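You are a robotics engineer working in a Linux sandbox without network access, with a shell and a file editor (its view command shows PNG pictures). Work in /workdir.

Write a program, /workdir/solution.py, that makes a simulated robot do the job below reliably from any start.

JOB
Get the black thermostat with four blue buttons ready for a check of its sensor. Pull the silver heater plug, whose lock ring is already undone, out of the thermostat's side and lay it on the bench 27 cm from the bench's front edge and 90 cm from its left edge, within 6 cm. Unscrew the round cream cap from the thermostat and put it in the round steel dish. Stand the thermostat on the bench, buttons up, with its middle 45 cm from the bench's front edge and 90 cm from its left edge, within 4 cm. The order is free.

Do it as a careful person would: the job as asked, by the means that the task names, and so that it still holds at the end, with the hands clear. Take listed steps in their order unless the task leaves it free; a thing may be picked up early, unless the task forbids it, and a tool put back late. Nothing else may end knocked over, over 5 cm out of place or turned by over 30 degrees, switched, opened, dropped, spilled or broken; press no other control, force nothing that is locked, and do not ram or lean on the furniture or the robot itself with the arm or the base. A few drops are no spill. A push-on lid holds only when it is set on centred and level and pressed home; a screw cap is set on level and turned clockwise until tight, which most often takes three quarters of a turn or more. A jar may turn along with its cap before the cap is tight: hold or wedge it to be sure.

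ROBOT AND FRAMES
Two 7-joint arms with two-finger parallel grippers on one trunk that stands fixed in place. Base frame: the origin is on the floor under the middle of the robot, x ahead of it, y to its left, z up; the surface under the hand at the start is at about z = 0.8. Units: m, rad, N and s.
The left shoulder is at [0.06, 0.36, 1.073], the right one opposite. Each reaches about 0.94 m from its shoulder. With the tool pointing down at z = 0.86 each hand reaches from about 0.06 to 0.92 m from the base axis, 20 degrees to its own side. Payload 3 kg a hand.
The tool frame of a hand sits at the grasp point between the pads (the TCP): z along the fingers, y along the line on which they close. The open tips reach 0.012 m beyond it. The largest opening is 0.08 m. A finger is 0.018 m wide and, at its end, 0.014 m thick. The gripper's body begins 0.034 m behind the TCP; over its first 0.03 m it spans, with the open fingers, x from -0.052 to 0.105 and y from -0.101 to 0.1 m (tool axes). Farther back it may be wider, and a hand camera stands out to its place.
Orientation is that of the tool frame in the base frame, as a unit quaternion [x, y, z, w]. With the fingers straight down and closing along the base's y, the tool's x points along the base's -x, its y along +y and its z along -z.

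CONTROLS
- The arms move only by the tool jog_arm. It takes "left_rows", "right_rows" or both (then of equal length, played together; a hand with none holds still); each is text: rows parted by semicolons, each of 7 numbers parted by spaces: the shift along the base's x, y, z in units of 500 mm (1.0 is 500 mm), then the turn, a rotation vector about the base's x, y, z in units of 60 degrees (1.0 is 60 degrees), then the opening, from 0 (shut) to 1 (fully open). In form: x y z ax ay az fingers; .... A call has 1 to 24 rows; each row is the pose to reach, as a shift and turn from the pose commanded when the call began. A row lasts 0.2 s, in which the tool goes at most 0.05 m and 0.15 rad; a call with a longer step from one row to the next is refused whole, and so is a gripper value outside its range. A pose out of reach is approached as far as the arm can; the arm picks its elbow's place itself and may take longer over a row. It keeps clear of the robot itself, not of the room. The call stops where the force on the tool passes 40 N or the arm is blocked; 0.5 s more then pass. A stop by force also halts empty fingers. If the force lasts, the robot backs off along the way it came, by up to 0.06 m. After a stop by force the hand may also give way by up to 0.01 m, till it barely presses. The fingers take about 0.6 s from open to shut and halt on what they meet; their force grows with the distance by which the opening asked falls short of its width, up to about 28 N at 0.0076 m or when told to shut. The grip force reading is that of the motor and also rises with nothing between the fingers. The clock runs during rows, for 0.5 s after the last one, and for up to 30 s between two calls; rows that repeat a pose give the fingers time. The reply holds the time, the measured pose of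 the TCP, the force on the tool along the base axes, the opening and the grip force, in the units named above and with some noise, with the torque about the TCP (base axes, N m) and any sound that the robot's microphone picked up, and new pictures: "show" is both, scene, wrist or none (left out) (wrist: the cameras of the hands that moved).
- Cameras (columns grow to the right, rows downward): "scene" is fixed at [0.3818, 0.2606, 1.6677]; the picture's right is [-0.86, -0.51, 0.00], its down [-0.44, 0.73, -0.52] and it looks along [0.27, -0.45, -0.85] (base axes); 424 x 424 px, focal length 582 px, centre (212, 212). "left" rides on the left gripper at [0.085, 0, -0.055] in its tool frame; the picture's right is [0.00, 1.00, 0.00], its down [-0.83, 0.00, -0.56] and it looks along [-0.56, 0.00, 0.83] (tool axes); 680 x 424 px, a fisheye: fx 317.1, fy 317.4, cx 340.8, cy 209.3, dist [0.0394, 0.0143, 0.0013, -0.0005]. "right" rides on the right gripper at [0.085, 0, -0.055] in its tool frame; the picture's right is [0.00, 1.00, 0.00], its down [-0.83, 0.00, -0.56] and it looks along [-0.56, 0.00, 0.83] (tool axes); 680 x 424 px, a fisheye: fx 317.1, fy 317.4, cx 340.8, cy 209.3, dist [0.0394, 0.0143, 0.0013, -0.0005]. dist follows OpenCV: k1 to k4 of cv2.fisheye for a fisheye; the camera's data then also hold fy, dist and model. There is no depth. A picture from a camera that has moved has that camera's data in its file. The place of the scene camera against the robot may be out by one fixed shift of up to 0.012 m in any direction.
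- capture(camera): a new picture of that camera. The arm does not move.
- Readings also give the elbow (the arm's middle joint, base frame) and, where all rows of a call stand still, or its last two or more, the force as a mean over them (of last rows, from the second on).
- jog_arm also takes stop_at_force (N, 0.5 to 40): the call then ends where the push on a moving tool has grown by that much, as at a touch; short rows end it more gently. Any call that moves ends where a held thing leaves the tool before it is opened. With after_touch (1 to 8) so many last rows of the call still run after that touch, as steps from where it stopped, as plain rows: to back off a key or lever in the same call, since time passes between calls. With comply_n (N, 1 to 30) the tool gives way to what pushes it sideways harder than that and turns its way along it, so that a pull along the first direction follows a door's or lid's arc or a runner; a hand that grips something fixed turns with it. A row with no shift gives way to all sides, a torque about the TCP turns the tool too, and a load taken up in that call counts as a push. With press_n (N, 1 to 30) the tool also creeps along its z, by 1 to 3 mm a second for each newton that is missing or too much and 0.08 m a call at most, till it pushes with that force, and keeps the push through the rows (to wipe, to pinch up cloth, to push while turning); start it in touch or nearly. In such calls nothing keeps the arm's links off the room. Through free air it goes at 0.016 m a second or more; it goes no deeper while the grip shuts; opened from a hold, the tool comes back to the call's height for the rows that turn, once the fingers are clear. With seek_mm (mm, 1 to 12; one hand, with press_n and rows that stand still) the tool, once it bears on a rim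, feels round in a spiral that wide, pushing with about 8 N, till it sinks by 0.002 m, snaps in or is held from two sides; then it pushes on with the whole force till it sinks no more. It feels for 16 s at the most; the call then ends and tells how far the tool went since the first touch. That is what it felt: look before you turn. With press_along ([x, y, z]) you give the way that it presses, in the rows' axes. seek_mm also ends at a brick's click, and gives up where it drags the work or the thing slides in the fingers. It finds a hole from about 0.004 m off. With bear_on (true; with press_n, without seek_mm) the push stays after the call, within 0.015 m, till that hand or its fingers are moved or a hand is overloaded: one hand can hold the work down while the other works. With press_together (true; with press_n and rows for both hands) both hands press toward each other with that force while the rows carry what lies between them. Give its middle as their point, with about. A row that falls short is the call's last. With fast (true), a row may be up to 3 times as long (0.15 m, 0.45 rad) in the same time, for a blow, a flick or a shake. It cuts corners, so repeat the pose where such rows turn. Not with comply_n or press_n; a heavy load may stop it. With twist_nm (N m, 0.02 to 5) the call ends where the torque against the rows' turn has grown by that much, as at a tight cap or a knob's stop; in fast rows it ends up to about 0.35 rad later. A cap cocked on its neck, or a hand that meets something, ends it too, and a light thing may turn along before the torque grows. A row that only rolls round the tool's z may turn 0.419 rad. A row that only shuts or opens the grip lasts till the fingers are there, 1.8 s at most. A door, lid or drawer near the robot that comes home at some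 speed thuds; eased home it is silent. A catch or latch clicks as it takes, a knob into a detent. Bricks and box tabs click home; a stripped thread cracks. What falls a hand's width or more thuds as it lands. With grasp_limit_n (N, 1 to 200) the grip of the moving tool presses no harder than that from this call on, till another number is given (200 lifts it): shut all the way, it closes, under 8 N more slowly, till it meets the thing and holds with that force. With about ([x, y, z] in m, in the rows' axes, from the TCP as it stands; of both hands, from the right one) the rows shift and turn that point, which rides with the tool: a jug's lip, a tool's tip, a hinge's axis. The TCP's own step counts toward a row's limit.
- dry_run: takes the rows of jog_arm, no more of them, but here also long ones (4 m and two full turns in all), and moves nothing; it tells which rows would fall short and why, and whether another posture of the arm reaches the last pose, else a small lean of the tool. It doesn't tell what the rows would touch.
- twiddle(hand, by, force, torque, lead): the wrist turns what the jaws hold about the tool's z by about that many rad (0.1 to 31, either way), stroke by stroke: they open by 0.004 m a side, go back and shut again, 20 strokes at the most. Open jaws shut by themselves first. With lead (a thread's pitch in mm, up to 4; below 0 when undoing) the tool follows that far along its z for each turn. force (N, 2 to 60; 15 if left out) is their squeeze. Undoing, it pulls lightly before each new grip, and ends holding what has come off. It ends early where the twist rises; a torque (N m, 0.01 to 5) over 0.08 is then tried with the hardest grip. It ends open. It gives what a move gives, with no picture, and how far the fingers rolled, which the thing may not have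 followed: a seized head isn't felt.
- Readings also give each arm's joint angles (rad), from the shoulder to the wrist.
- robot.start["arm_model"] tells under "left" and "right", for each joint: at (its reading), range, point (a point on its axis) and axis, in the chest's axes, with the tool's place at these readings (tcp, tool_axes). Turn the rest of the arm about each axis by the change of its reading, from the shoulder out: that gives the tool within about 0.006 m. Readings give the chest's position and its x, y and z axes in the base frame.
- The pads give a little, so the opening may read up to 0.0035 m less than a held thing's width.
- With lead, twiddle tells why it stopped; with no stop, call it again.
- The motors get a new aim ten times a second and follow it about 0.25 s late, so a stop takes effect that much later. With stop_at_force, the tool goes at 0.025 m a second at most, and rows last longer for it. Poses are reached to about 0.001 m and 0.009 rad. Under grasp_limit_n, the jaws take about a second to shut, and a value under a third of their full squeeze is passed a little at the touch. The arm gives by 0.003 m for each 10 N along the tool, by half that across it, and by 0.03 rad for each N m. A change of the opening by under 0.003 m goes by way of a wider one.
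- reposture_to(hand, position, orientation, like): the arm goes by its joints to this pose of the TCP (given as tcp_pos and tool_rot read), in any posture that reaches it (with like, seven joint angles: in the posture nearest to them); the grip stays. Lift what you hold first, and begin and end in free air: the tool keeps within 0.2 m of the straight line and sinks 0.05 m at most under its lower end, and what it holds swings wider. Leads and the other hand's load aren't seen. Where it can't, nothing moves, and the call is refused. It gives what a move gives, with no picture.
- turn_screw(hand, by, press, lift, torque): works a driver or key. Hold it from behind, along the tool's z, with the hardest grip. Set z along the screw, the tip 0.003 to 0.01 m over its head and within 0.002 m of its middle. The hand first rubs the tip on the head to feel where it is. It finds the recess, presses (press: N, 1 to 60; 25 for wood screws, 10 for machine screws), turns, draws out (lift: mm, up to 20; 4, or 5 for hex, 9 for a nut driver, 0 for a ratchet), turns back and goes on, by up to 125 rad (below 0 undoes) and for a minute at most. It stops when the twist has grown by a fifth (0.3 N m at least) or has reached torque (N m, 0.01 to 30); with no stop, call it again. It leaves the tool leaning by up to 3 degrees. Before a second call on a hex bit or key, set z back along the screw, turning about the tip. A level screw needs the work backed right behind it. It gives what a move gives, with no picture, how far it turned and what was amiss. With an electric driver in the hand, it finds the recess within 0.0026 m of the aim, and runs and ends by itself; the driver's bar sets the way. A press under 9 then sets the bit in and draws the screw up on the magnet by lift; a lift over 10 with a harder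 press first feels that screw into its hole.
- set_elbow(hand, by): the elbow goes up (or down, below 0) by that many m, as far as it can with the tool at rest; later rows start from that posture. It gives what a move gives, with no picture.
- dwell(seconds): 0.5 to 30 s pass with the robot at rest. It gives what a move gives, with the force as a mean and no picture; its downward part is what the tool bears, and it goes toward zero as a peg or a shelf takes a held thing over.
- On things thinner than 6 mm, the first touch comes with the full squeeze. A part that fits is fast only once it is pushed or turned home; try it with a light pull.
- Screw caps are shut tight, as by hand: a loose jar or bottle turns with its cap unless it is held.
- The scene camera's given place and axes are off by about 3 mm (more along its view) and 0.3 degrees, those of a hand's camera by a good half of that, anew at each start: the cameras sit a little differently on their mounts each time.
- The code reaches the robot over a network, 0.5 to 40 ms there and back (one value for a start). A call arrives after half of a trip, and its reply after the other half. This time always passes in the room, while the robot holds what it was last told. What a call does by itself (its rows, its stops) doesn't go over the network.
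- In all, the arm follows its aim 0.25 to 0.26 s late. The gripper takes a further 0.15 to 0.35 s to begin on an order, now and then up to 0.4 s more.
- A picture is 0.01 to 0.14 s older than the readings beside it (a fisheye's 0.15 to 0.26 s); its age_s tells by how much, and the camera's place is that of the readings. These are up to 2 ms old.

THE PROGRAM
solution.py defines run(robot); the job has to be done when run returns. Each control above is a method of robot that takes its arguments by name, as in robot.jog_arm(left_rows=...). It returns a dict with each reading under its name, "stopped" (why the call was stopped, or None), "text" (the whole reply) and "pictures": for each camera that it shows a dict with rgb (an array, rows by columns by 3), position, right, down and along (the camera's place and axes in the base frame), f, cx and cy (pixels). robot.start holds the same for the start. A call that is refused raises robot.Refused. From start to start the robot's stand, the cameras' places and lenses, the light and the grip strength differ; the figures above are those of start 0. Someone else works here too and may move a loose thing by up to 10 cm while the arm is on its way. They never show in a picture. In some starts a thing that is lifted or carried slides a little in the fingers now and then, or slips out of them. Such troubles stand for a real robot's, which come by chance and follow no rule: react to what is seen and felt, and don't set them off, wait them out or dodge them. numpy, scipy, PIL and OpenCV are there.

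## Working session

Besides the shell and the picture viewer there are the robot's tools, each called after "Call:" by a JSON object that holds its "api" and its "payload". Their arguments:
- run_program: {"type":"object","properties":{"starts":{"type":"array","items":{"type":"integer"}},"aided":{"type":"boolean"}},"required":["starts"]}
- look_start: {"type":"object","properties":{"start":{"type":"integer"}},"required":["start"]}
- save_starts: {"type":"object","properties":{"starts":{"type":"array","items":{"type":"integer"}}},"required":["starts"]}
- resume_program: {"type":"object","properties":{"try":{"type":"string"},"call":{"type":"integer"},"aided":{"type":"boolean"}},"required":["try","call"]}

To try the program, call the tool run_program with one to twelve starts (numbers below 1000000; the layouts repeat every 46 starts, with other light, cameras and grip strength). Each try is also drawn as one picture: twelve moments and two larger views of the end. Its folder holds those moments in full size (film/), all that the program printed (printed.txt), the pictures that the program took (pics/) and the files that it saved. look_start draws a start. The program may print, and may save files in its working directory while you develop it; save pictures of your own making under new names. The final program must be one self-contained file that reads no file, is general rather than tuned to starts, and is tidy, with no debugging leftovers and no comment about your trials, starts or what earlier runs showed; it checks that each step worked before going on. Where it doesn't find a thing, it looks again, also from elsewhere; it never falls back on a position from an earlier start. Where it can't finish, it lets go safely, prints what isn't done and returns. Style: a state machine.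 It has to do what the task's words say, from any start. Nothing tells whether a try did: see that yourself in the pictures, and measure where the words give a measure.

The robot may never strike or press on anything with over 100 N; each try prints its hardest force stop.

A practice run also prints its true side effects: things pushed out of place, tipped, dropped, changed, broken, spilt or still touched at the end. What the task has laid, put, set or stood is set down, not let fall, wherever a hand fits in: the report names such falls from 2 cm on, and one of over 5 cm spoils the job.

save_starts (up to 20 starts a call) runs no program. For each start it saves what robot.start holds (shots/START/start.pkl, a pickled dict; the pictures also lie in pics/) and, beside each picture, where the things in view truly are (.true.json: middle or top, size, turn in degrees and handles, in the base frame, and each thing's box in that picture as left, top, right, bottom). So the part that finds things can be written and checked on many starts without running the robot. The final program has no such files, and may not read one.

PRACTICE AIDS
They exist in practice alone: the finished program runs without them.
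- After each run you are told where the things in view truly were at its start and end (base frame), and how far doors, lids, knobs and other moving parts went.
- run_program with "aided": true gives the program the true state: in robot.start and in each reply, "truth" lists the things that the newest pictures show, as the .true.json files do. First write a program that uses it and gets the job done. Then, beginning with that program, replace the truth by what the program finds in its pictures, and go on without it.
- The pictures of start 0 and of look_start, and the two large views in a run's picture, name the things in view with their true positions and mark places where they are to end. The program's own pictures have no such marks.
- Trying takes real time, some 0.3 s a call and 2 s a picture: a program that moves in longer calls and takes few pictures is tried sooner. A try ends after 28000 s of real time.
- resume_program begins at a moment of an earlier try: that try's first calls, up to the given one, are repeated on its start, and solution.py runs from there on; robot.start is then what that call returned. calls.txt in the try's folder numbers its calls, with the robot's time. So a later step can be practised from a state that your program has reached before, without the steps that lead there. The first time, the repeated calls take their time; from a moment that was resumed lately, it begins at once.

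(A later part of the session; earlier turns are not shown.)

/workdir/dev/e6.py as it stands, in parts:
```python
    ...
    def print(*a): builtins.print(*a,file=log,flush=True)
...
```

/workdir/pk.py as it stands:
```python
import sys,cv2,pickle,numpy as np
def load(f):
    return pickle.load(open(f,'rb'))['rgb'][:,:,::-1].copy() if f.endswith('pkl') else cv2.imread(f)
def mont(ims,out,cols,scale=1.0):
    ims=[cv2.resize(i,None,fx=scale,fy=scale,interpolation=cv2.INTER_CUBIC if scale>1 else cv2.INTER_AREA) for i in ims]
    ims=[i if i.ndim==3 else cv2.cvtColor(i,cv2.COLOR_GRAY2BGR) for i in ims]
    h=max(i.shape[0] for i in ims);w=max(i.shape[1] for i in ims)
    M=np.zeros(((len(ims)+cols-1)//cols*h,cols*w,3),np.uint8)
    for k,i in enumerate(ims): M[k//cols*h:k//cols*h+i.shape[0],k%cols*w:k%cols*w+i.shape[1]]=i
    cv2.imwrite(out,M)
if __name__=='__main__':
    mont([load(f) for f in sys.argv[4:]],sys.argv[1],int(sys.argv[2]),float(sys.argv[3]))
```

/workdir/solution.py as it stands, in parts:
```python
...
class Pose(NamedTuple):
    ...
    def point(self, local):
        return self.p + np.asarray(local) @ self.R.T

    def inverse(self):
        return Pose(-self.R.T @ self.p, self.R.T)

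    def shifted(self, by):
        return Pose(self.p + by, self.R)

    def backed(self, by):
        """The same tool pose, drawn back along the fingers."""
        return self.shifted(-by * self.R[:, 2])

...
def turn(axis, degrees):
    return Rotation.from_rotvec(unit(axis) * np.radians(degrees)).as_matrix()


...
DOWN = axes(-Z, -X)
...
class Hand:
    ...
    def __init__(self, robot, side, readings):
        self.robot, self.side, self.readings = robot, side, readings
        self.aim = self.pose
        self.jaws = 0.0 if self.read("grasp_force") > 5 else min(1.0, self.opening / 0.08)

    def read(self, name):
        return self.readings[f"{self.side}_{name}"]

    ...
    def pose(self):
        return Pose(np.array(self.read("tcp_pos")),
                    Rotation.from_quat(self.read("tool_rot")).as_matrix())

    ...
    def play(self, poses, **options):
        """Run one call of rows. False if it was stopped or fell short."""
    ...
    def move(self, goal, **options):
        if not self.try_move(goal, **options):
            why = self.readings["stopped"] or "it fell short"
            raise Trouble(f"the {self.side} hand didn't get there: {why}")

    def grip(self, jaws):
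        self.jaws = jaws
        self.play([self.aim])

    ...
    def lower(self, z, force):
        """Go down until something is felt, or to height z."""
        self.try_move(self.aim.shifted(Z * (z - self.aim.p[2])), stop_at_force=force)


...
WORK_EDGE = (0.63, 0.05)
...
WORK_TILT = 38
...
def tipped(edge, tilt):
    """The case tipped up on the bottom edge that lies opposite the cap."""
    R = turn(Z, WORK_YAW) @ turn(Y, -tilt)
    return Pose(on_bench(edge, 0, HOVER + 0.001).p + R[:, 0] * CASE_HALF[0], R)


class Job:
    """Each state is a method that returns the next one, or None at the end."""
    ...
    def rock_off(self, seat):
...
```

```bash
cd /workdir && ls runs/025_start0 runs/025_start1 runs/025_start2; grep -v '^  \.' runs/025_start0/log.txt | head -70; grep '^  \.' runs/025_start0/log.txt | tail -42
```

```text
runs/025_start0:
calls.txt
film
film.png
log.txt
p003_survey_left.pkl
p005_survey_left.pkl
p007_survey_left.pkl
p008_locate_case_scene.pkl
p010_locate_case_left.pkl
p012_locate_case_left.pkl
p014_grip_case_left.pkl
p020_present_left.pkl
p023_present_left.pkl
p026_unscrew_right.pkl
p073_unscrew_right.pkl
p076_unscrew_right.pkl
p083_stand_case_left.pkl
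p087_put_cap_left.pkl
p088_put_cap_scene.pkl
p093_put_cap_right.pkl
p095_put_cap_right.pkl
p102_put_cap_right.pkl
p105_locate_case_scene.pkl
p107_locate_case_left.pkl
p109_locate_case_left.pkl
p111_grip_case_left.pkl
p117_pull_plug_right.pkl
pics
printed.txt
solution.py

runs/025_start1:
calls.txt
film
film.png
log.txt
p003_survey_left.pkl
p005_survey_left.pkl
p007_survey_left.pkl
p008_locate_case_scene.pkl
p010_locate_case_left.pkl
p012_locate_case_left.pkl
p014_grip_case_left.pkl
p020_present_left.pkl
p023_present_left.pkl
p026_unscrew_right.pkl
pics
printed.txt
solution.py

runs/025_start2:
calls.txt
film
film.png
log.txt
p003_survey_left.pkl
p005_survey_left.pkl
p007_survey_left.pkl
p008_locate_case_scene.pkl
p010_locate_case_left.pkl
p012_locate_case_left.pkl
p014_grip_case_left.pkl
p020_present_left.pkl
p023_present_left.pkl
p026_unscrew_right.pkl
p087_unscrew_right.pkl
p090_unscrew_right.pkl
p097_stand_case_left.pkl
p101_put_cap_left.pkl
p102_put_cap_scene.pkl
p107_put_cap_right.pkl
p109_put_cap_right.pkl
pics
printed.txt
solution.py
      TRUE 0.0 heater plug [0.664, -0.013, 0.832] 104.0 90
      TRUE 0.0 thermostat [0.67, 0.05, 0.828] -90.0 0
      TRUE 0.0 steel parts dish [0.44, 0.25, 0.821] -90.0 0
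      TRUE 2.0 sensor cap [0.725, 0.051, 0.829] -90.0 90
   find_bench (array([0.31 , 0.898, 0.8  ]), 0.0)
   find_dish [0.414  0.2675 0.8   ]
   find_case (array([0.668 , 0.0452, 0.8   ]), -0.0)
   find_case (array([0.6679, 0.0497, 0.8   ]), -0.1)
   find_case (array([0.6683, 0.0514, 0.8   ]), 0.1)
   find_case (array([0.6685, 0.0522, 0.8   ]), -0.0)
      TRUE 27.3 heater plug [0.581, -0.001, 0.836] -169.0 90
      TRUE 27.3 thermostat [0.641, 0.018, 0.832] -157.0 0
      TRUE 27.3 sensor cap [0.663, -0.033, 0.832] -157.0 90
      TRUE 29.2 heater plug [0.576, 0.009, 0.844] -69.0 90
      TRUE 29.2 thermostat [0.636, 0.026, 0.841] -158.0 19
      TRUE 29.2 sensor cap [0.657, -0.022, 0.86] -158.0 71
      TRUE 30.5 heater plug [0.57, 0.024, 0.847] -68.0 90
      TRUE 30.5 thermostat [0.631, 0.04, 0.847] -158.0 38
      TRUE 30.5 sensor cap [0.648, 0.0, 0.882] -158.0 52
      TRUE 43.6 heater plug [0.574, 0.019, 0.842] -60.0 94
      TRUE 102.4 sensor cap [0.651, -0.006, 0.886] 46.0 53
      TRUE 103.9 sensor cap [0.665, -0.038, 0.912] 46.0 53
      TRUE 106.5 sensor cap [0.621, -0.132, 0.922] 15.0 2
      TRUE 108.0 sensor cap [0.546, -0.123, 0.852] 15.0 2
      TRUE 109.2 heater plug [0.577, 0.009, 0.839] -57.0 93
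      TRUE 109.2 thermostat [0.637, 0.027, 0.84] -156.0 19
      TRUE 110.4 heater plug [0.581, -0.001, 0.833] 11.0 93
      TRUE 110.4 thermostat [0.641, 0.016, 0.832] -158.0 3
      TRUE 113.1 heater plug [0.664, -0.017, 0.836] -77.0 90
      TRUE 113.1 thermostat [0.67, 0.045, 0.831] -90.0 0
   STOP 80 114.0 unscrew/stand_case stopped in row 1 (left hand): the force on the tool changed by as much as was asked; the commanded pose now lies on the row's line, as far along as th
      TRUE 115.9 heater plug [0.663, -0.017, 0.832] 89.0 90
   find_dish [0.414  0.2675 0.8   ]
      TRUE 129.0 sensor cap [0.545, -0.122, 0.868] 15.0 2
      TRUE 132.8 sensor cap [0.394, 0.286, 0.867] 109.0 3
   find_dish [0.4425 0.2495 0.8   ]
      TRUE 134.0 sensor cap [0.423, 0.268, 0.868] 110.0 3
   find_dish [0.4395 0.251  0.8   ]
      TRUE 135.0 sensor cap [0.42, 0.27, 0.841] 110.0 3
      TRUE 136.4 sensor cap [0.42, 0.271, 0.83] 110.0 3
   STOP 97 136.4 put_cap stopped in row 1 (right hand): the force on the tool changed by as much as was asked; the commanded pose now lies on the row's line, as far along as t
      TRUE 139.2 sensor cap [0.42, 0.273, 0.891] 110.0 0
      TRUE 142.1 sensor cap [0.451, 0.235, 0.949] 44.0 14
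      TRUE 143.1 sensor cap [0.45, 0.234, 1.001] 44.0 14
      TRUE 147.6 sensor cap [0.447, -0.369, 1.126] -27.0 20
   find_case (array([0.6685, 0.0411, 0.8   ]), -0.9)
   find_case (array([0.668 , 0.0457, 0.8   ]), -1.2)
   find_case (array([0.6685, 0.0475, 0.8   ]), -1.0)
   find_case (array([0.6688, 0.048 , 0.8   ]), -1.2)
      TRUE 166.8 sensor cap [0.66, -0.065, 0.981] 62.0 15
      TRUE 169.0 sensor cap [0.657, -0.041, 0.891] 62.0 15
      TRUE 170.0 sensor cap [0.658, -0.032, 0.858] 62.0 15
      TRUE 171.6 sensor cap [0.66, -0.027, 0.842] 62.0 16
   STOP 119 171.6 pull_plug stopped in row 1 (right hand): the force on the tool changed by as much as was asked; the commanded pose now lies on the row's line, as far along as t
Traceback (most recent call last):
  File "solution.py", line 648, in run
    try: _run(SPY[0])
         ~~~~^^^^^^^^
  File "solution.py", line 598, in run
    Job(robot).run()
    ~~~~~~~~~~~~~~^^
  File "solution.py", line 420, in run
    state = state()
  File "solution.py", line 575, in pull_plug
    right.move(grip, stop_at_force=6, settle=1)
    ~~~~~~~~~~^^^^^^^^^^^^^^^^^^^^^^^^^^^^^^^^^
  File "solution.py", line 351, in move
    raise Trouble(f"the {self.side} hand didn't get there: {why}")
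<run_path>.Trouble: the right hand didn't get there: stopped in row 1 (right hand): the force on the tool changed by as much as was asked; the commanded pose now lies on the row's line, as far along as the tool got

  .65 91.8 unscrew r p=[0.6491, 0.0005, 0.8807] F=[0.33, -3.13, 0.03] o=0.069,0.0461
  .66 92.9 unscrew r p=[0.6492, 0.0016, 0.8814] F=[0.18, -0.89, -0.82] o=0.069,0.0598
  .67 93.6 unscrew r p=[0.6493, 0.0012, 0.8805] F=[0.8, -0.2, 0.2] o=0.069,0.0598
  .68 95.1 unscrew r p=[0.6499, 0.0015, 0.8805] F=[0.6, 0.3, -0.4] o=0.069,0.0598
  .69 96.8 unscrew r p=[0.6493, 0.0007, 0.88] F=[-0.42, -0.62, -0.22] o=0.069,0.0453
  .70 98.7 unscrew r p=[0.6494, 0.0009, 0.8803] F=[-0.53, -1.75, 0.01] o=0.069,0.0453
  .71 102.4 unscrew/rock_off r p=[0.6512, -0.005, 0.8857] F=[0.02, 0.06, -0.34] o=0.069,0.0452
  .72 103.9 unscrew r p=[0.665, -0.036, 0.9118] F=[0.17, -0.33, 0.3] o=0.069,0.0452
  .74 106.5 unscrew r p=[0.6217, -0.1309, 0.9205] F=[-0.1, 1.0, 0.7] o=0.069,0.0452
  .75 108.0 unscrew r p=[0.5483, -0.1207, 0.8506] F=[-0.27, 0.17, -0.5] o=0.069,0.045
  .77 109.2 unscrew/carry_case l p=[0.6741, 0.0482, 0.8565] F=[-0.3, -0.3, 0.5] o=0.069,0.045
  .78 110.4 unscrew/carry_case l p=[0.68, 0.0327, 0.8483] F=[0.8, 1.1, 2.9] o=0.069,0.045
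  .79 113.1 unscrew/stand_case/carry_case l p=[0.6706, 0.0884, 0.846] F=[0.2, -0.7, 4.3] o=0.069,0.045
  .80 114.0 unscrew/stand_case l p=[0.6704, 0.0883, 0.8451] F=[-0.7, -0.8, -2.0] o=0.069,0.045
  .81 115.9 unscrew/stand_case l p=[0.6699, 0.0891, 0.8455] F=[-0.04, 0.18, -0.58] o=0.08,0.045
  .82 117.2 unscrew/stand_case l p=[0.6729, 0.1251, 0.9167] F=[-0.37, 0.17, 0.74] o=0.08,0.045
  .84 118.4 unscrew/stand_case/park l p=[0.6706, 0.1262, 1.0014] F=[0.3, 0.2, -0.8] o=0.08,0.045
  .85 122.5 unscrew/stand_case/park l p=[0.4505, 0.5778, 1.1211] F=[0.1, 0.4, -0.2] o=0.08,0.045
  .86 125.2 put_cap l p=[0.452, 0.4003, 1.1204] F=[-0.04, -0.21, 0.04] o=0.08,0.045
  .89 126.0 put_cap/park l p=[0.452, 0.4003, 1.1204] F=[-0.04, 0.05, -0.08] o=0.08,0.045
  .90 128.3 put_cap/park l p=[0.4501, 0.5775, 1.1244] F=[-0.1, -0.6, 0.0] o=0.08,0.045
  .91 129.0 put_cap r p=[0.5476, -0.1192, 0.8666] F=[0.7, -0.4, -0.6] o=0.08,0.045
  .92 132.8 put_cap r p=[0.3911, 0.2887, 0.8655] F=[-0.02, 0.86, -0.21] o=0.08,0.0446
  .94 134.0 put_cap r p=[0.4201, 0.2705, 0.8664] F=[0.49, -0.53, 0.02] o=0.08,0.0446
  .96 135.0 put_cap r p=[0.417, 0.2726, 0.8393] F=[0.1, -0.2, 0.7] o=0.08,0.0446
  .97 136.4 put_cap r p=[0.4169, 0.2733, 0.8289] F=[-0.5, -1.0, 0.8] o=0.08,0.0447
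  .98 137.1 put_cap r p=[0.4162, 0.2728, 0.8305] F=[0.5, -0.8, -0.2] o=0.08,0.045
  .99 138.2 put_cap r p=[0.4163, 0.2729, 0.8305] F=[-0.12, -0.24, -0.21] o=0.08,0.0539
  .100 139.2 put_cap r p=[0.4138, 0.2725, 0.8905] F=[0.7, 0.6, -0.5] o=0.08,0.0539
  .101 142.1 put_cap r p=[0.4367, 0.2447, 0.9482] F=[0.08, 0.16, -0.12] o=0.08,0.0803
  .103 143.1 put_cap/park r p=[0.435, 0.2438, 0.9999] F=[-0.6, 0.4, 0.1] o=0.08,0.0803
  .104 147.6 put_cap/park r p=[0.451, -0.3516, 1.1239] F=[-0.4, 0.6, -0.3] o=0.08,0.0803
  .106 152.8 grip_case/locate_case l p=[0.6557, 0.0389, 0.9726] F=[0.21, -0.18, 0.05] o=0.08,0.0803
  .108 156.7 grip_case/locate_case l p=[0.6694, 0.0518, 0.9736] F=[-0.12, 0.08, 0.06] o=0.08,0.0803
  .110 158.8 grip_case l p=[0.6693, 0.0941, 0.9227] F=[-0.34, 0.09, 0.02] o=0.08,0.0803
  .112 159.9 grip_case l p=[0.6695, 0.0978, 0.8753] F=[0.1, 0.2, 0.4] o=0.08,0.0803
  .113 161.8 grip_case l p=[0.67, 0.0843, 0.8485] F=[0.0, 1.2, 0.1] o=0.08,0.0803
  .114 163.4 grip_case l p=[0.67, 0.0844, 0.8485] F=[0.15, -0.12, 0.04] o=0.0694,0.0803
  .115 166.8 pull_plug r p=[0.6597, -0.061, 0.9815] F=[-0.8, 0.2, 1.0] o=0.0694,0.045
  .116 169.0 pull_plug r p=[0.6574, -0.0372, 0.8918] F=[-0.01, -0.18, -0.01] o=0.0694,0.045
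  .118 170.0 pull_plug r p=[0.6585, -0.0286, 0.8589] F=[-0.4, -0.3, 0.3] o=0.0694,0.045
  .119 171.6 pull_plug r p=[0.6606, -0.0236, 0.8426] F=[0.3, 0.5, 1.0] o=0.0694,0.045
```

```bash
cd /workdir && python pk.py v/a.png 2 1.0 runs/025_start0/p073*.pkl runs/025_start0/p076*.pkl runs/025_start0/p102*.pkl runs/025_start0/p094*.pkl 2>&1 | tail -1; ls v/a.png
```

```text
FileNotFoundError: [Errno 2] No such file or directory: 'runs/025_start0/p094*.pkl'
v/a.png
```

```bash
cd /workdir && python pk.py v/a.png 2 1.0 runs/025_start0/p073*.pkl runs/025_start0/p076*.pkl runs/025_start0/p095*.pkl runs/025_start0/p102*.pkl
```

```text
(no output)
```

View /workdir/v/a.png

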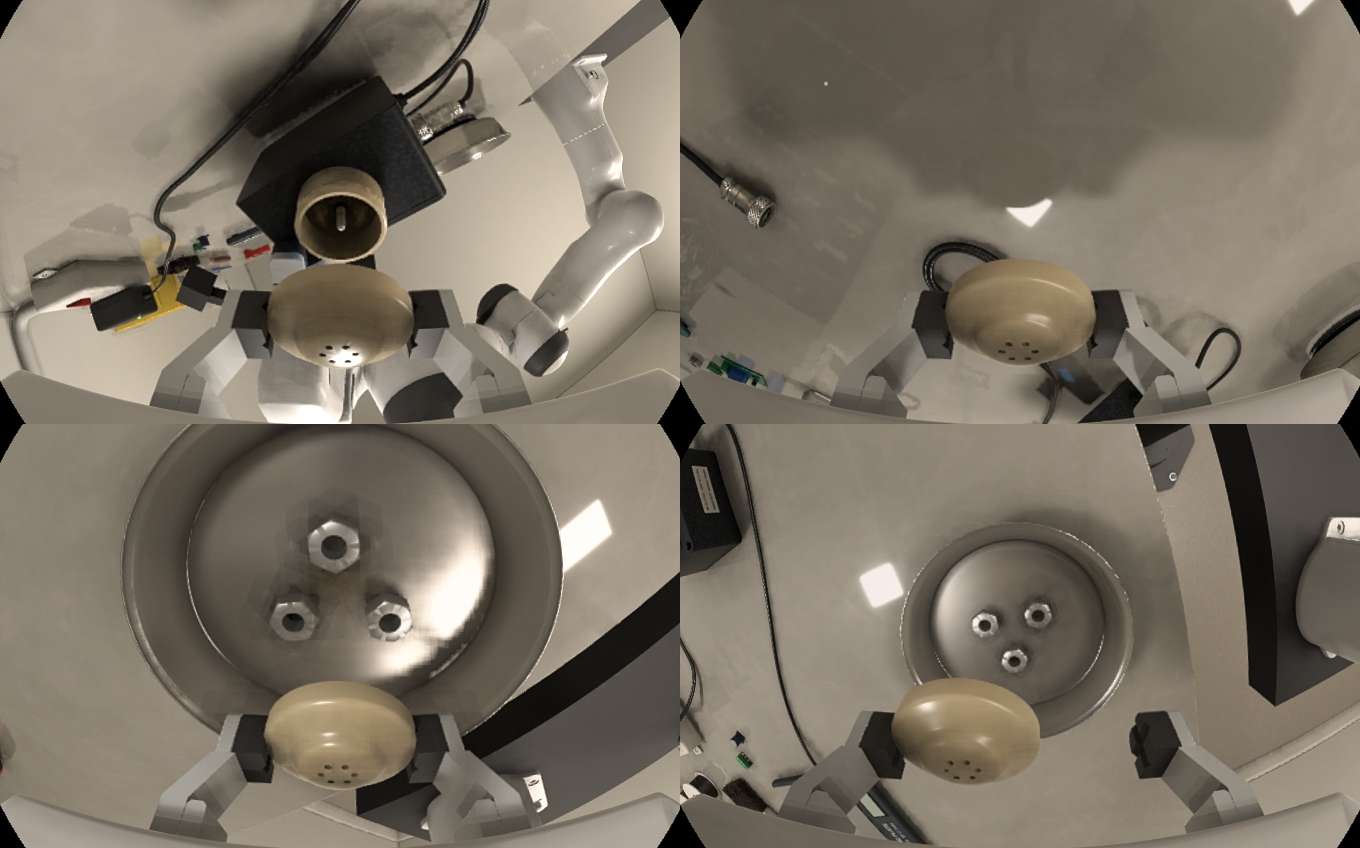

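```bash
cd /workdir && python - <<'E'
from pk import *
a=load('runs/025_start0/p095_put_cap_right.pkl')[230:390,190:490]
b=load('runs/025_start0/p102_put_cap_right.pkl')[230:390,150:530]
c=load('runs/025_start0/p026_unscrew_right.pkl')[230:390,150:530]
d=load('runs/025_start0/p117_pull_plug_right.pkl')[230:390,150:530]
mont([a,b,c,d],'v/a.png',1,3.0)
E
cat runs/025_start2/log.txt | tail -32
```

```text
   find_dish [0.489  0.3035 0.8   ]
      TRUE 157.4 sensor cap [0.469, 0.324, 0.865] 161.0 0
  .108 157.4 put_cap r p=[0.4674, 0.3253, 0.8646] F=[0.52, -0.27, 0.05] o=0.0801,0.0453
   find_dish [0.4875 0.302  0.8   ]
      TRUE 158.4 sensor cap [0.468, 0.322, 0.838] 161.0 0
  .110 158.4 put_cap r p=[0.4664, 0.3237, 0.8377] F=[0.5, -0.3, 0.4] o=0.0801,0.0453
      TRUE 159.7 sensor cap [0.468, 0.322, 0.83] 161.0 0
   STOP 111 159.7 put_cap stopped in row 1 (right hand): the force on the tool changed by as much as was asked; the commanded pose now lies on the row's line, as far along as t
  .111 159.7 put_cap r p=[0.4669, 0.3239, 0.8295] F=[-0.2, 0.0, 1.7] o=0.0801,0.0453
  .112 160.4 put_cap r p=[0.4658, 0.3244, 0.8308] F=[-0.3, -0.6, -1.2] o=0.0801,0.0453
      TRUE 161.5 sensor cap [0.47, 0.326, 0.831] 161.0 3
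  .113 161.5 put_cap r p=[0.4661, 0.3243, 0.8314] F=[-0.08, -0.06, -0.13] o=0.0801,0.0543
      TRUE 162.4 sensor cap [0.469, 0.327, 0.89] 161.0 3
  .114 162.4 put_cap r p=[0.4648, 0.3249, 0.8912] F=[0.3, -0.9, 0.5] o=0.0801,0.0543
      TRUE 163.9 sensor cap [0.489, 0.314, 0.912] 135.0 5
  .115 163.9 put_cap r p=[0.4724, 0.3107, 0.9131] F=[0.8, -0.2, 0.6] o=0.0801,0.0799
Traceback (most recent call last):
  File "solution.py", line 648, in run
    try: _run(SPY[0])
         ~~~~^^^^^^^^
  File "solution.py", line 598, in run
    Job(robot).run()
    ~~~~~~~~~~~~~~^^
  File "solution.py", line 420, in run
    state = state()
  File "solution.py", line 562, in put_cap
    right.move(view_of(self.dish + DISH_FLOOR_Z * Z, 70, 20, 0.22), jaws=1.0, settle=2)
    ~~~~~~~~~~^^^^^^^^^^^^^^^^^^^^^^^^^^^^^^^^^^^^^^^^^^^^^^^^^^^^^^^^^^^^^^^^^^^^^^^^^
  File "solution.py", line 351, in move
    raise Trouble(f"the {self.side} hand didn't get there: {why}")
<run_path>.Trouble: the right hand didn't get there: it fell short
```

View /workdir/v/a.png

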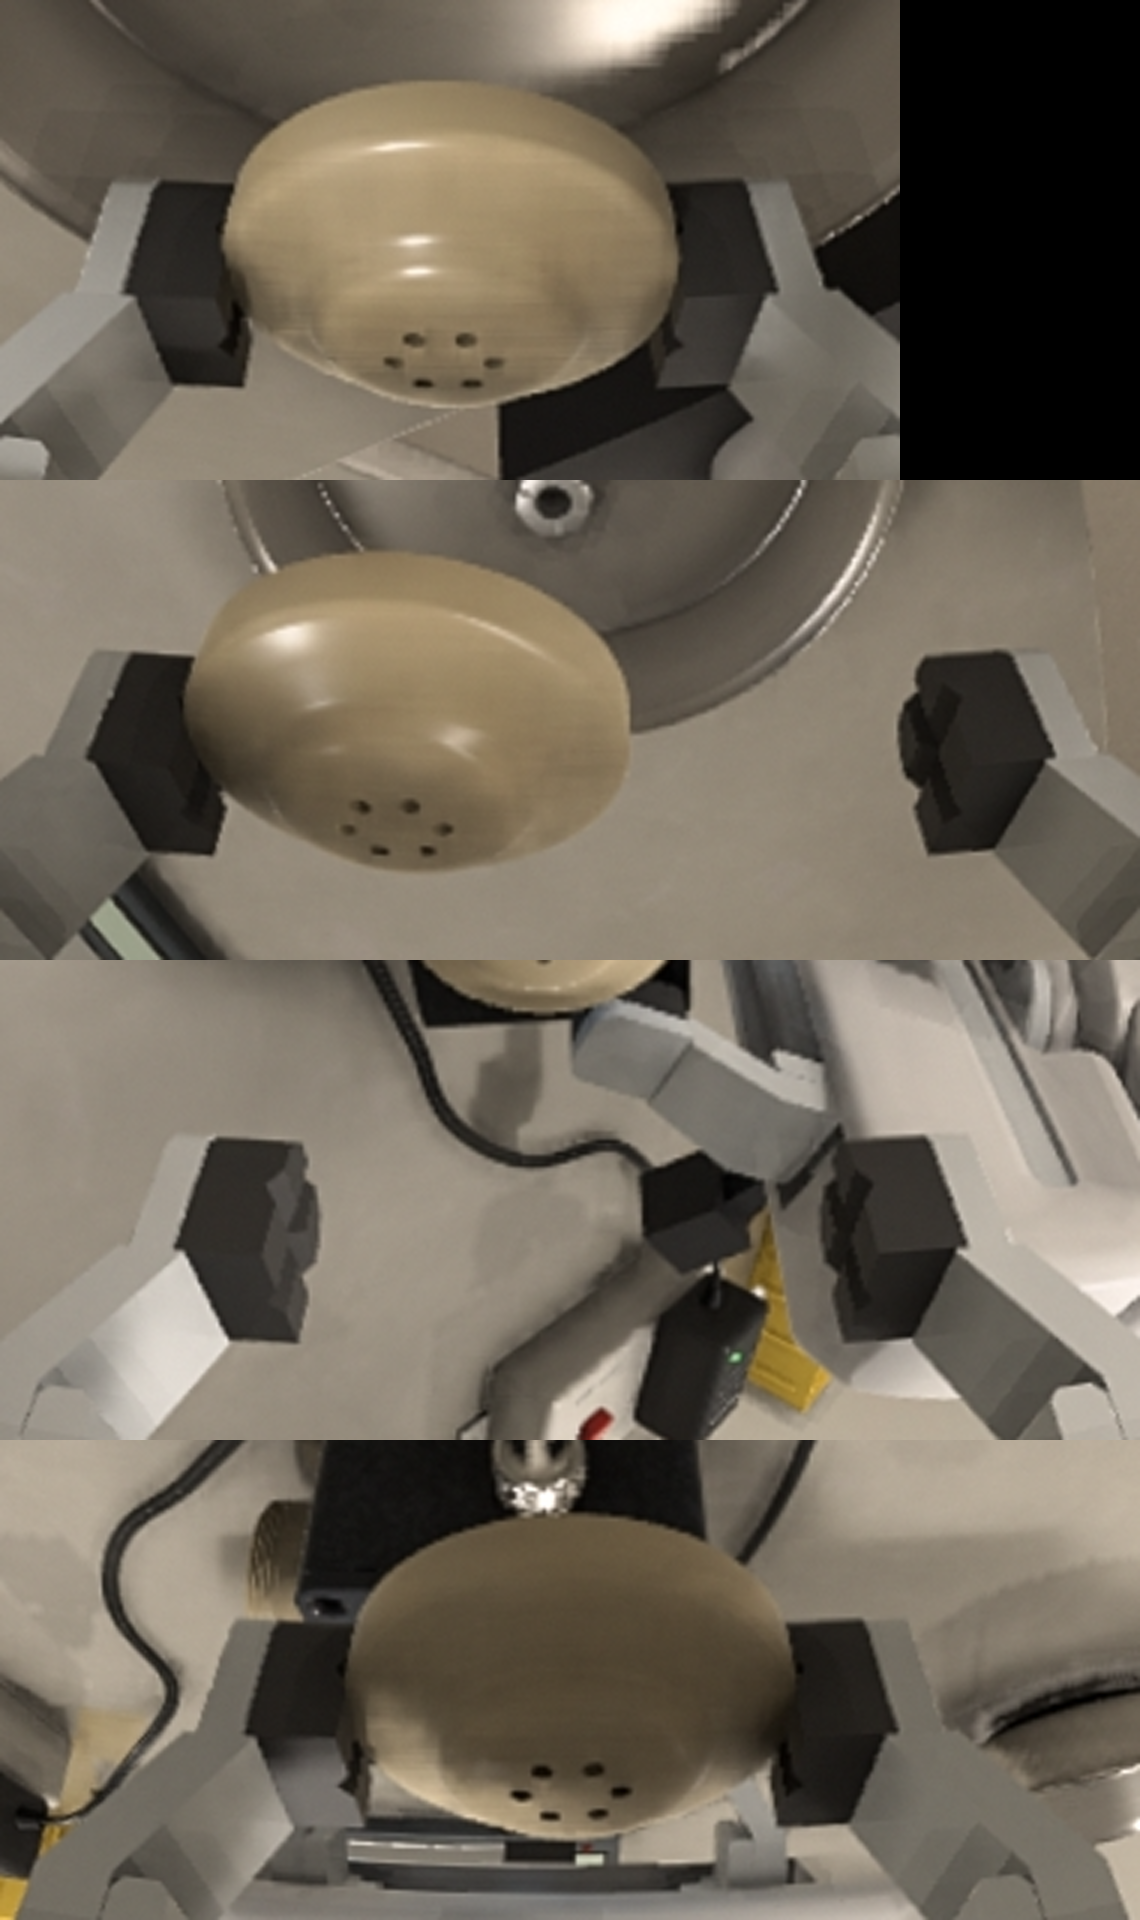

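```bash
cd /workdir && cat > mkx.sh <<'E'
#!/bin/bash
cd /workdir; cat src/[a-z]_*.py > solution.py; cat "$1" >> solution.py; cat dev/harness.py >> solution.py
python -m py_compile solution.py
E
chmod +x mkx.sh
cat > dev/x1.py <<'E'

def run(robot):
    job = Job(robot); right = job.right
    case = tipped(WORK_EDGE, WORK_TILT); axis = case.R[:, 0]
    seat = right.aim
    def cap(): return np.array(robot.truth['sensor cap']['centre'])
    def rep(tag): print(tag, 'o', right.opening, 'gf', right.read('grasp_force'), 'Fax %.1f' % (right.force @ seat.R[:, 2]), 'cap in tool', 1000 * right.pose.inverse().point(cap()), robot.truth['sensor cap']['tilt'])
    right.jaws = 0.0
    right.play([right.aim], grasp_limit_n=8)
    rep('grip')
    seat = Pose(seat.p, turn(axis, 65) @ seat.R)
    right.move(seat, sweep=0.3, settle=3)
    rep('roll')
    for d in (0.003, 0.005, 0.007):
        right.move(seat.backed(d), settle=3); rep(f'pull {d}')
    if right.force @ seat.R[:, 2] > 2:
        print('rock', job.rock_off(seat)); rep('rocked')
    right.move(seat.backed(0.05), stride=0.02, settle=2); rep('out')
    right.move(Pose(np.array([0.62, -0.13, 0.92]), turn(Z, 40) @ DOWN))
    right.move(Pose(np.array([0.55, -0.12, 0.83]), turn(Z, 40) @ DOWN), settle=2); rep('over')
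    right.lower(0.805, 3); rep('down'); print(right.pose.p)
    right.grip(0.75); rep('open')
    right.move(right.aim.shifted(0.03 * Z), settle=1); rep('up')
E
./mkx.sh dev/x1.py; sed -n 60,72p runs/025_start0/calls.txt | cut -c1-200
```

```text
60 84.9 s jog_arm
61 86.0 s jog_arm
62 86.7 s jog_arm
63 88.3 s jog_arm
64 89.9 s jog_arm
65 91.8 s jog_arm
66 92.9 s jog_arm
67 93.6 s jog_arm
68 95.1 s jog_arm
69 96.8 s jog_arm
70 98.7 s jog_arm
71 102.4 s jog_arm
72 103.9 s jog_arm
```

Call:
{"api": "resume_program", "payload": {"try": "runs/025_start0", "call": 68, "aided": true}}

```text
start 0: the program ran to its end; ended at 108 s after 7 calls; force stops 0; side effects: thermostat tipped; thermostat is still touched; picture: runs/026_start0/film.png
truly, at the start (base frame, m): heater plug middle [0.664, -0.013, 0.832], turned 104.0 degrees; sensor housing middle [0.712, 0.051, 0.829], slid to 0.0 (shut 0.0, open 0.0); thermostat middle [0.67, 0.05, 0.828], turned -90.0 degrees; nut middle [0.448, 0.268, 0.818], turned -70.0 degrees; nut middle [0.458, 0.236, 0.818], turned -40.0 degrees; steel parts dish middle [0.44, 0.25, 0.821], turned -90.0 degrees; nut middle [0.422, 0.242, 0.818], turned -90.0 degrees; fan lock ring middle [0.615, -0.225, 0.808], turned to 360.0 degrees (shut 0.0, open 360.0); fan plug middle [0.616, -0.236, 0.807], turned 11.0 degrees; aa battery middle [0.987, -0.186, 1.092], turned 0.0 degrees; heater lock ring middle [0.664, -0.002, 0.832], turned to 360.0 degrees (shut 0.0, open 360.0); nut middle [0.976, -0.187, 1.016], turned -7.0 degrees; aa battery middle [0.995, -0.206, 1.092], turned 0.0 degrees; heater lead middle [0.645, 0.122, 0.805]; unit button middle [0.865, -0.12, 0.858], slid to -0.0 (shut 0.0, open 0.002);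 washer middle [0.976, -0.284, 1.013], turned -7.0 degrees
truly, at the end (base frame, m): heater plug middle [0.573, 0.02, 0.842], turned -62.0 degrees; sensor housing middle [0.646, 0.01, 0.872], slid to 0.0 (shut 0.0, open 0.0); thermostat middle [0.633, 0.039, 0.845], turned -156.0 degrees; work bench top [0.7, 0.05, 0.8], turned -90.0 degrees; sensor cap middle [0.651, -0.004, 0.883], turned 47.0 degrees; supply lead middle [0.668, 0.017, 0.81]; heater lock ring middle [0.583, 0.025, 0.843], turned to 360.0 degrees (shut 0.0, open 360.0); heater lead middle [0.61, 0.153, 0.806]; fan lock ring middle [0.615, -0.225, 0.808], turned to 360.0 degrees (shut 0.0, open 360.0); unit button middle [0.865, -0.12, 0.858], slid to -0.0 (shut 0.0, open 0.002); fan plug middle [0.616, -0.236, 0.807], turned 11.0 degrees; room thermometer middle [0.871, -0.121, 0.829], turned -102.0 degrees; capacitor middle [0.8, 0.265, 0.807], turned -60.0 degrees; nut middle [0.458, 0.236, 0.818], turned -40.0 degrees; socket switch middle [0.927, 0.15, 0.835], turned to 12.0 degrees (shut -12.0, open 12.0); terminal block middle [0.82, 0.295, 0.805], turned -78.0 degrees
truly, parts that move: sensor housing slides from 0 (shut) to 0 (open) mm: 0 at the start, 0 to 0 on the way, 0 at the end; fan lock ring turns from 0 (shut) to 360 (open) degrees: 360 at the start, 360 to 360 on the way, 360 at the end; heater lock ring turns from 0 (shut) to 360 (open) degrees: 360 at the start, 360 to 360 on the way, 360 at the end; unit button slides from 0 (shut) to 2 (open) mm: -0 at the start, -0 to -0 on the way, -0 at the end; socket switch turns from -12 (shut) to 12 (open) degrees: 12 at the start, 12 to 12 on the way, 12 at the end
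grip o 0.0461 gf 7.4 Fax -0.2 cap in tool [ 0.6428  0.1721 -2.4632] 52
roll o 0.0461 gf 7.8 Fax -0.8 cap in tool [ 1.1276  0.1402 -2.7765] 52
pull 0.003 o 0.0461 gf 7.8 Fax 1.1 cap in tool [ 0.7343  0.2077 -3.2784] 52
pull 0.005 o 0.0461 gf 8.0 Fax 3.5 cap in tool [ 0.4377 -0.0827 -2.4782] 52
pull 0.007 o 0.0461 gf 7.4 Fax 5.7 cap in tool [ 0.3962  0.0921 -2.6447] 52
rock True
rocked o 0.046 gf 7.6 Fax -2.0 cap in tool [0.8071 0.2596 3.5059] 52
6, in run
    right.move(seat.backed(0.05), stride=0.02, settle=2); rep('out')
    ~~~~~~~~~~^^^^^^^^^^^^^^^^^^^^^^^^^^^^^^^^^^^^^^^^^^
  File "solution.py", line 351, in move
    raise Trouble(f"the {self.side} hand didn't get there: {why}")
<run_path>.Trouble: the right hand didn't get there: stopped in row 4 (right hand): the held thing left the tool; the commanded pose is now the measured one
```

```bash
cd /workdir && cat > dev/x2.py <<'E'

def run(robot):
    job = Job(robot); right = job.right
    def cap(): return np.array(robot.truth['sensor cap']['centre'])
    def rep(tag): print(tag, 'o', right.opening, 'gf', right.read('grasp_force'), 'F', right.force, 'z %.4f' % right.pose.p[2], 'cap in tool', np.round(1000 * right.pose.inverse().point(cap()), 1), robot.truth['sensor cap']['tilt'])
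    R = turn(Z, 40) @ DOWN
    right.move(Pose(np.array([0.55, -0.12, 0.822]), R), settle=2); rep('over')
    right.play([right.aim] * 4, grasp_limit_n=4); rep('gentle')
    right.lower(0.805, 3); rep('down')
    right.grip(0.75); rep('open')
    right.move(right.aim.shifted(0.02 * Z), settle=1); rep('up')
    if cap()[2] > 0.815:
        right.move(right.aim.shifted(-0.017 * Z), settle=1)
        s = right.aim
        right.play([s.shifted(0.02 * Z), s, s, s], fast=True); rep('shake')
        right.play([Pose(s.p, s.R @ turn(Z, a)) for a in (20, 0, -20, 0, 0)]); rep('roll')
    for force, z in ((200, 0.8135), (200, 0.8155), (8, 0.8135), (200, 0.8175)):
        if cap()[2] > 0.815: break
        c = cap()
        right.move(Pose(np.array([c[0], c[1], 0.83]), R), jaws=0.75)
        right.move(Pose(np.array([c[0], c[1], z]), R), settle=1)
        right.jaws = 0.0; right.play([right.aim], grasp_limit_n=force)
        right.move(right.aim.shifted(0.01 * Z), settle=1); rep(f'lifted {force} {z}')
        right.move(right.aim.shifted(-0.009 * Z), settle=1)
        right.grip(0.75)
        right.move(right.aim.shifted(0.02 * Z), settle=1); rep('up')
E
./mkx.sh dev/x2.py
```

```text
(no output)
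```

Call:
{"api": "resume_program", "payload": {"try": "runs/025_start0", "call": 75, "aided": true}}

```text
start 0: the program ran to its end; ended at 117 s after 8 calls; force stops 0; side effects: thermostat tipped; thermostat is still touched; sensor cap is still touched; picture: runs/027_start0/film.png
truly, at the start (base frame, m): heater plug middle [0.664, -0.013, 0.832], turned 104.0 degrees; sensor housing middle [0.712, 0.051, 0.829], slid to 0.0 (shut 0.0, open 0.0); thermostat middle [0.67, 0.05, 0.828], turned -90.0 degrees; nut middle [0.448, 0.268, 0.818], turned -70.0 degrees; nut middle [0.458, 0.236, 0.818], turned -40.0 degrees; steel parts dish middle [0.44, 0.25, 0.821], turned -90.0 degrees; nut middle [0.422, 0.242, 0.818], turned -90.0 degrees; fan lock ring middle [0.615, -0.225, 0.808], turned to 360.0 degrees (shut 0.0, open 360.0); fan plug middle [0.616, -0.236, 0.807], turned 11.0 degrees; aa battery middle [0.987, -0.186, 1.092], turned 0.0 degrees; heater lock ring middle [0.664, -0.002, 0.832], turned to 360.0 degrees (shut 0.0, open 360.0); nut middle [0.976, -0.187, 1.016], turned -7.0 degrees; aa battery middle [0.995, -0.206, 1.092], turned 0.0 degrees; heater lead middle [0.645, 0.122, 0.805]; unit button middle [0.865, -0.12, 0.858], slid to -0.0 (shut 0.0, open 0.002); washer middle [0.976, -0.284, 1.013], turned -7.0 degrees
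truly, at the end (base frame, m): heater plug middle [0.572, 0.02, 0.842], turned -62.0 degrees; sensor housing middle [0.645, 0.01, 0.872], slid to 0.0 (shut 0.0, open 0.0); thermostat middle [0.632, 0.039, 0.846], turned -156.0 degrees; work bench top [0.7, 0.05, 0.8], turned -90.0 degrees; sensor cap middle [0.557, -0.126, 0.819], turned 14.0 degrees; supply lead middle [0.669, 0.016, 0.81]; heater lock ring middle [0.582, 0.025, 0.843], turned to 360.0 degrees (shut 0.0, open 360.0); heater lead middle [0.61, 0.153, 0.806]; fan lock ring middle [0.615, -0.225, 0.808], turned to 360.0 degrees (shut 0.0, open 360.0); fan plug middle [0.616, -0.236, 0.807], turned 11.0 degrees; unit button middle [0.865, -0.12, 0.858], slid to -0.0 (shut 0.0, open 0.002); room thermometer middle [0.871, -0.121, 0.829], turned -102.0 degrees; steel parts dish middle [0.44, 0.25, 0.821], turned -90.0 degrees; fan lead middle [0.732, -0.432, 0.802]; relay board middle [0.915, -0.225, 0.808], turned -76.0 degrees; fan rotor middle [0.864, -0.349, 0.856], turned to -0.0 degrees (shut 0.0, open 360.0)
truly, parts that move: sensor housing slides from 0 (shut) to 0 (open) mm: 0 at the start, 0 to 0 on the way, 0 at the end; fan lock ring turns from 0 (shut) to 360 (open) degrees: 360 at the start, 360 to 360 on the way, 360 at the end; heater lock ring turns from 0 (shut) to 360 (open) degrees: 360 at the start, 360 to 360 on the way, 360 at the end; unit button slides from 0 (shut) to 2 (open) mm: -0 at the start, -0 to -0 on the way, -0 at the end; output socket slides from 0 (shut) to 0 (open) mm: 0 at the start, 0 to 0 on the way, 0 at the end; socket switch turns from -12 (shut) to 12 (open) degrees: 12 at the start, 12 to 12 on the way, 12 at the end; fan rotor turns from 0 (shut) to 360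 (open) degrees: -0 at the start, -0 to -0 on the way, -0 at the end
over o 0.045 gf 26.3 F [ 0.53  0.08 -1.08] z 0.8209 cap in tool [ 1.6 -0.2 -1.1] 3
gentle o 0.0457 gf 4.1 F [-0.16 -0.06 -0.27] z 0.8209 cap in tool [ 1.5 -0.3 -1.1] 3
down o 0.0457 gf 4.5 F [0.2 0.  0.6] z 0.8158 cap in tool [ 1.7 -0.4 -1.2] 3
open o 0.0597 gf 0.0 F [-0.01  0.21  0.51] z 0.8159 cap in tool [ 1.2 -7.5 -0.1] 1
up o 0.0597 gf 0.1 F [1.  0.4 0.5] z 0.8348 cap in tool [ 1.2 -6.4 -0.2] 1
shake o 0.0597 gf 0.1 F [ 0.07 -0.09 -0.21] z 0.8196 cap in tool [ 1.  -7.  -0.4] 1
roll o 0.0597 gf 0.0 F [0.9 0.4 0. ] z 0.8193 cap in tool [ 1.  -6.9  0.3] 1
```

```bash
cd /workdir && cat > dev/x2.py <<'E'

def run(robot):
    job = Job(robot); right = job.right
    def cap(): return np.array(robot.truth['sensor cap']['centre'])
    def rep(tag): print(tag, 'o', right.opening, 'F', right.force, 'z %.4f' % right.pose.p[2], 'in tool', np.round(1000 * right.pose.inverse().point(cap()), 1), robot.truth['sensor cap']['tilt'], robot.truth['sensor cap']['yaw'])
    R = turn(Z, 40) @ DOWN
    right.move(Pose(np.array([0.50, -0.12, 0.83]), R), settle=2); rep('over')
    right.move(Pose(np.array([0.50, -0.12, 0.83]), R @ turn(Y, 35)), settle=2); rep('tilt')
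    right.lower(0.805, 3); rep('down')
    right.move(right.aim.shifted(-0.003 * Z), settle=2); rep('press')
    right.grip(0.75); rep('open')
    right.move(right.aim.shifted(0.02 * Z), settle=1); rep('up')
    for force, z, a in ((200, 0.8135, 0), (200, 0.8135, 5), (200, 0.8135, 10), (200, 0.8135, 15), (200, 0.8155, 0), (200, 0.8155, 7), (200, 0.8115, 0), (200, 0.8115, 7)):
        if cap()[2] > 0.815: break
        c = cap(); R = turn(Z, 40 + a) @ DOWN
        right.move(Pose(np.array([c[0], c[1], 0.83]), R), jaws=0.75)
        right.move(Pose(np.array([c[0], c[1], z]), R), settle=2); f = right.force
        right.jaws = 0.0; right.play([right.aim], grasp_limit_n=force)
        right.move(right.aim.shifted(0.01 * Z), settle=1); rep(f'{f} lifted {force} {z}')
        right.move(right.aim.shifted(-0.009 * Z), settle=1)
        right.grip(0.75)
        right.move(right.aim.shifted(0.02 * Z), settle=1); rep('up')
E
./mkx.sh dev/x2.py
```

```text
(no output)
```

Call:
{"api": "resume_program", "payload": {"try": "runs/025_start0", "call": 75, "aided": true}}

```text
start 0: the program ran to its end; ended at 124 s after 13 calls; force stops 0; side effects: thermostat tipped; thermostat is still touched; sensor cap is still touched; picture: runs/028_start0/film.png
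truly, at the start (base frame, m): heater plug middle [0.664, -0.013, 0.832], turned 104.0 degrees; sensor housing middle [0.712, 0.051, 0.829], slid to 0.0 (shut 0.0, open 0.0); thermostat middle [0.67, 0.05, 0.828], turned -90.0 degrees; nut middle [0.448, 0.268, 0.818], turned -70.0 degrees; nut middle [0.458, 0.236, 0.818], turned -40.0 degrees; steel parts dish middle [0.44, 0.25, 0.821], turned -90.0 degrees; nut middle [0.422, 0.242, 0.818], turned -90.0 degrees; fan lock ring middle [0.615, -0.225, 0.808], turned to 360.0 degrees (shut 0.0, open 360.0); fan plug middle [0.616, -0.236, 0.807], turned 11.0 degrees; aa battery middle [0.987, -0.186, 1.092], turned 0.0 degrees; heater lock ring middle [0.664, -0.002, 0.832], turned to 360.0 degrees (shut 0.0, open 360.0); nut middle [0.976, -0.187, 1.016], turned -7.0 degrees; aa battery middle [0.995, -0.206, 1.092], turned 0.0 degrees; heater lead middle [0.645, 0.122, 0.805]; unit button middle [0.865, -0.12, 0.858], slid to -0.0 (shut 0.0, open 0.002); washer middle [0.976, -0.284, 1.013], turned -7.0 degrees
truly, at the end (base frame, m): heater plug middle [0.572, 0.02, 0.842], turned -62.0 degrees; sensor housing middle [0.645, 0.01, 0.872], slid to 0.0 (shut 0.0, open 0.0); thermostat middle [0.632, 0.039, 0.846], turned -156.0 degrees; work bench top [0.7, 0.05, 0.8], turned -90.0 degrees; sensor cap middle [0.504, -0.126, 0.828], turned 15.0 degrees; supply lead middle [0.668, 0.017, 0.81]; heater lock ring middle [0.582, 0.025, 0.843], turned to 360.0 degrees (shut 0.0, open 360.0); heater lead middle [0.61, 0.153, 0.806]; fan lock ring middle [0.615, -0.225, 0.808], turned to 360.0 degrees (shut 0.0, open 360.0); fan plug middle [0.616, -0.236, 0.807], turned 11.0 degrees; unit button middle [0.865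, -0.12, 0.858], slid to -0.0 (shut 0.0, open 0.002); room thermometer middle [0.871, -0.121, 0.829], turned -102.0 degrees; steel parts dish middle [0.44, 0.25, 0.821], turned -90.0 degrees; relay board middle [0.915, -0.225, 0.808], turned -76.0 degrees; fan lead middle [0.732, -0.432, 0.802]; solder reel middle [1.04, -0.095, 0.811], turned 156.0 degrees
truly, parts that move: sensor housing slides from 0 (shut) to 0 (open) mm: 0 at the start, 0 to 0 on the way, 0 at the end; fan lock ring turns from 0 (shut) to 360 (open) degrees: 360 at the start, 360 to 360 on the way, 360 at the end; heater lock ring turns from 0 (shut) to 360 (open) degrees: 360 at the start, 360 to 360 on the way, 360 at the end; unit button slides from 0 (shut) to 2 (open) mm: -0 at the start, -0 to -0 on the way, -0 at the end; output socket slides from 0 (shut) to 0 (open) mm: 0 at the start, 0 to 0 on the way, 0 at the end
over o 0.0453 F [-0.08 -0.06 -0.74] z 0.8298 in tool [ 0.1  0.5 -0.2] 1 18.0
tilt o 0.0453 F [ 0.04 -0.16  0.32] z 0.8294 in tool [ 0.2  0.2 -0.6] 35 14.0
down o 0.0457 F [-0.6 -0.4 -0.8] z 0.8155 in tool [-0.8 -0.   7.4] 2 18.0
press o 0.0457 F [-0.28 -2.32  5.28] z 0.8154 in tool [-0.5 -0.3  7.5] 2 17.0
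open o 0.0595 F [-0.06  0.24  0.33] z 0.8152 in tool [-1.6  0.1  7.7] 0 17.0
up o 0.0595 F [-0.4  0.6  0.4] z 0.8317 in tool [-10.7   1.9  21.4] 0 17.0
[ 0.18  0.07 -0.3 ] lifted 200 0.8135 o 0.045 F [-0.1  0.1 -0.3] z 0.8235 in tool [0.9 0.4 4.5] 1 17.0
up o 0.0604 F [-0.6 -0.8  0.7] z 0.8344 in tool [-0.1 -7.3  6.5] 2 15.0
```

```bash
cd /workdir && cat > dev/x2.py <<'E'

def run(robot):
    job = Job(robot); right = job.right
    def cap(): return np.array(robot.truth['sensor cap']['centre'])
    def st(): return f"o {right.opening} in tool {np.round(1000 * right.pose.inverse().point(cap()), 1)} {robot.truth['sensor cap']['tilt']} {robot.truth['sensor cap']['yaw']}"
    R = turn(Z, 40) @ DOWN
    def free():
        right.jaws = 0.0; right.play([right.aim], grasp_limit_n=10)
        right.move(Pose(np.array([0.50, -0.12, 0.83]), R @ turn(Y, 35)), settle=1)
        right.move(Pose(np.array([0.50, -0.12, 0.8155]), R @ turn(Y, 35)), stride=0.004, settle=2)
        right.grip(0.75)
        right.move(right.aim.shifted(0.02 * Z), settle=1)
        print('   freed', cap()[2] < 0.815)
    free()
    for force in (8, 14, 20, 200):
      for a in (0, 4, 8, 12):
        if cap()[2] > 0.815: return
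        z = 0.8135
        c = cap(); R = turn(Z, 40 + a) @ DOWN
        right.move(Pose(np.array([c[0], c[1], 0.83]), R), jaws=0.75)
        right.move(Pose(np.array([c[0], c[1], z]), R), settle=1)
        right.jaws = 0.0; right.play([right.aim], grasp_limit_n=force)
        right.play([right.aim] * 5); s = st()
        right.grip(0.75)
        right.move(right.aim.shifted(0.02 * Z), settle=1); print(force, a, s, 'STUCK' if cap()[2] > 0.815 else 'free', st())
        if cap()[2] > 0.815: free()
E
./mkx.sh dev/x2.py
```

```text
(no output)
```

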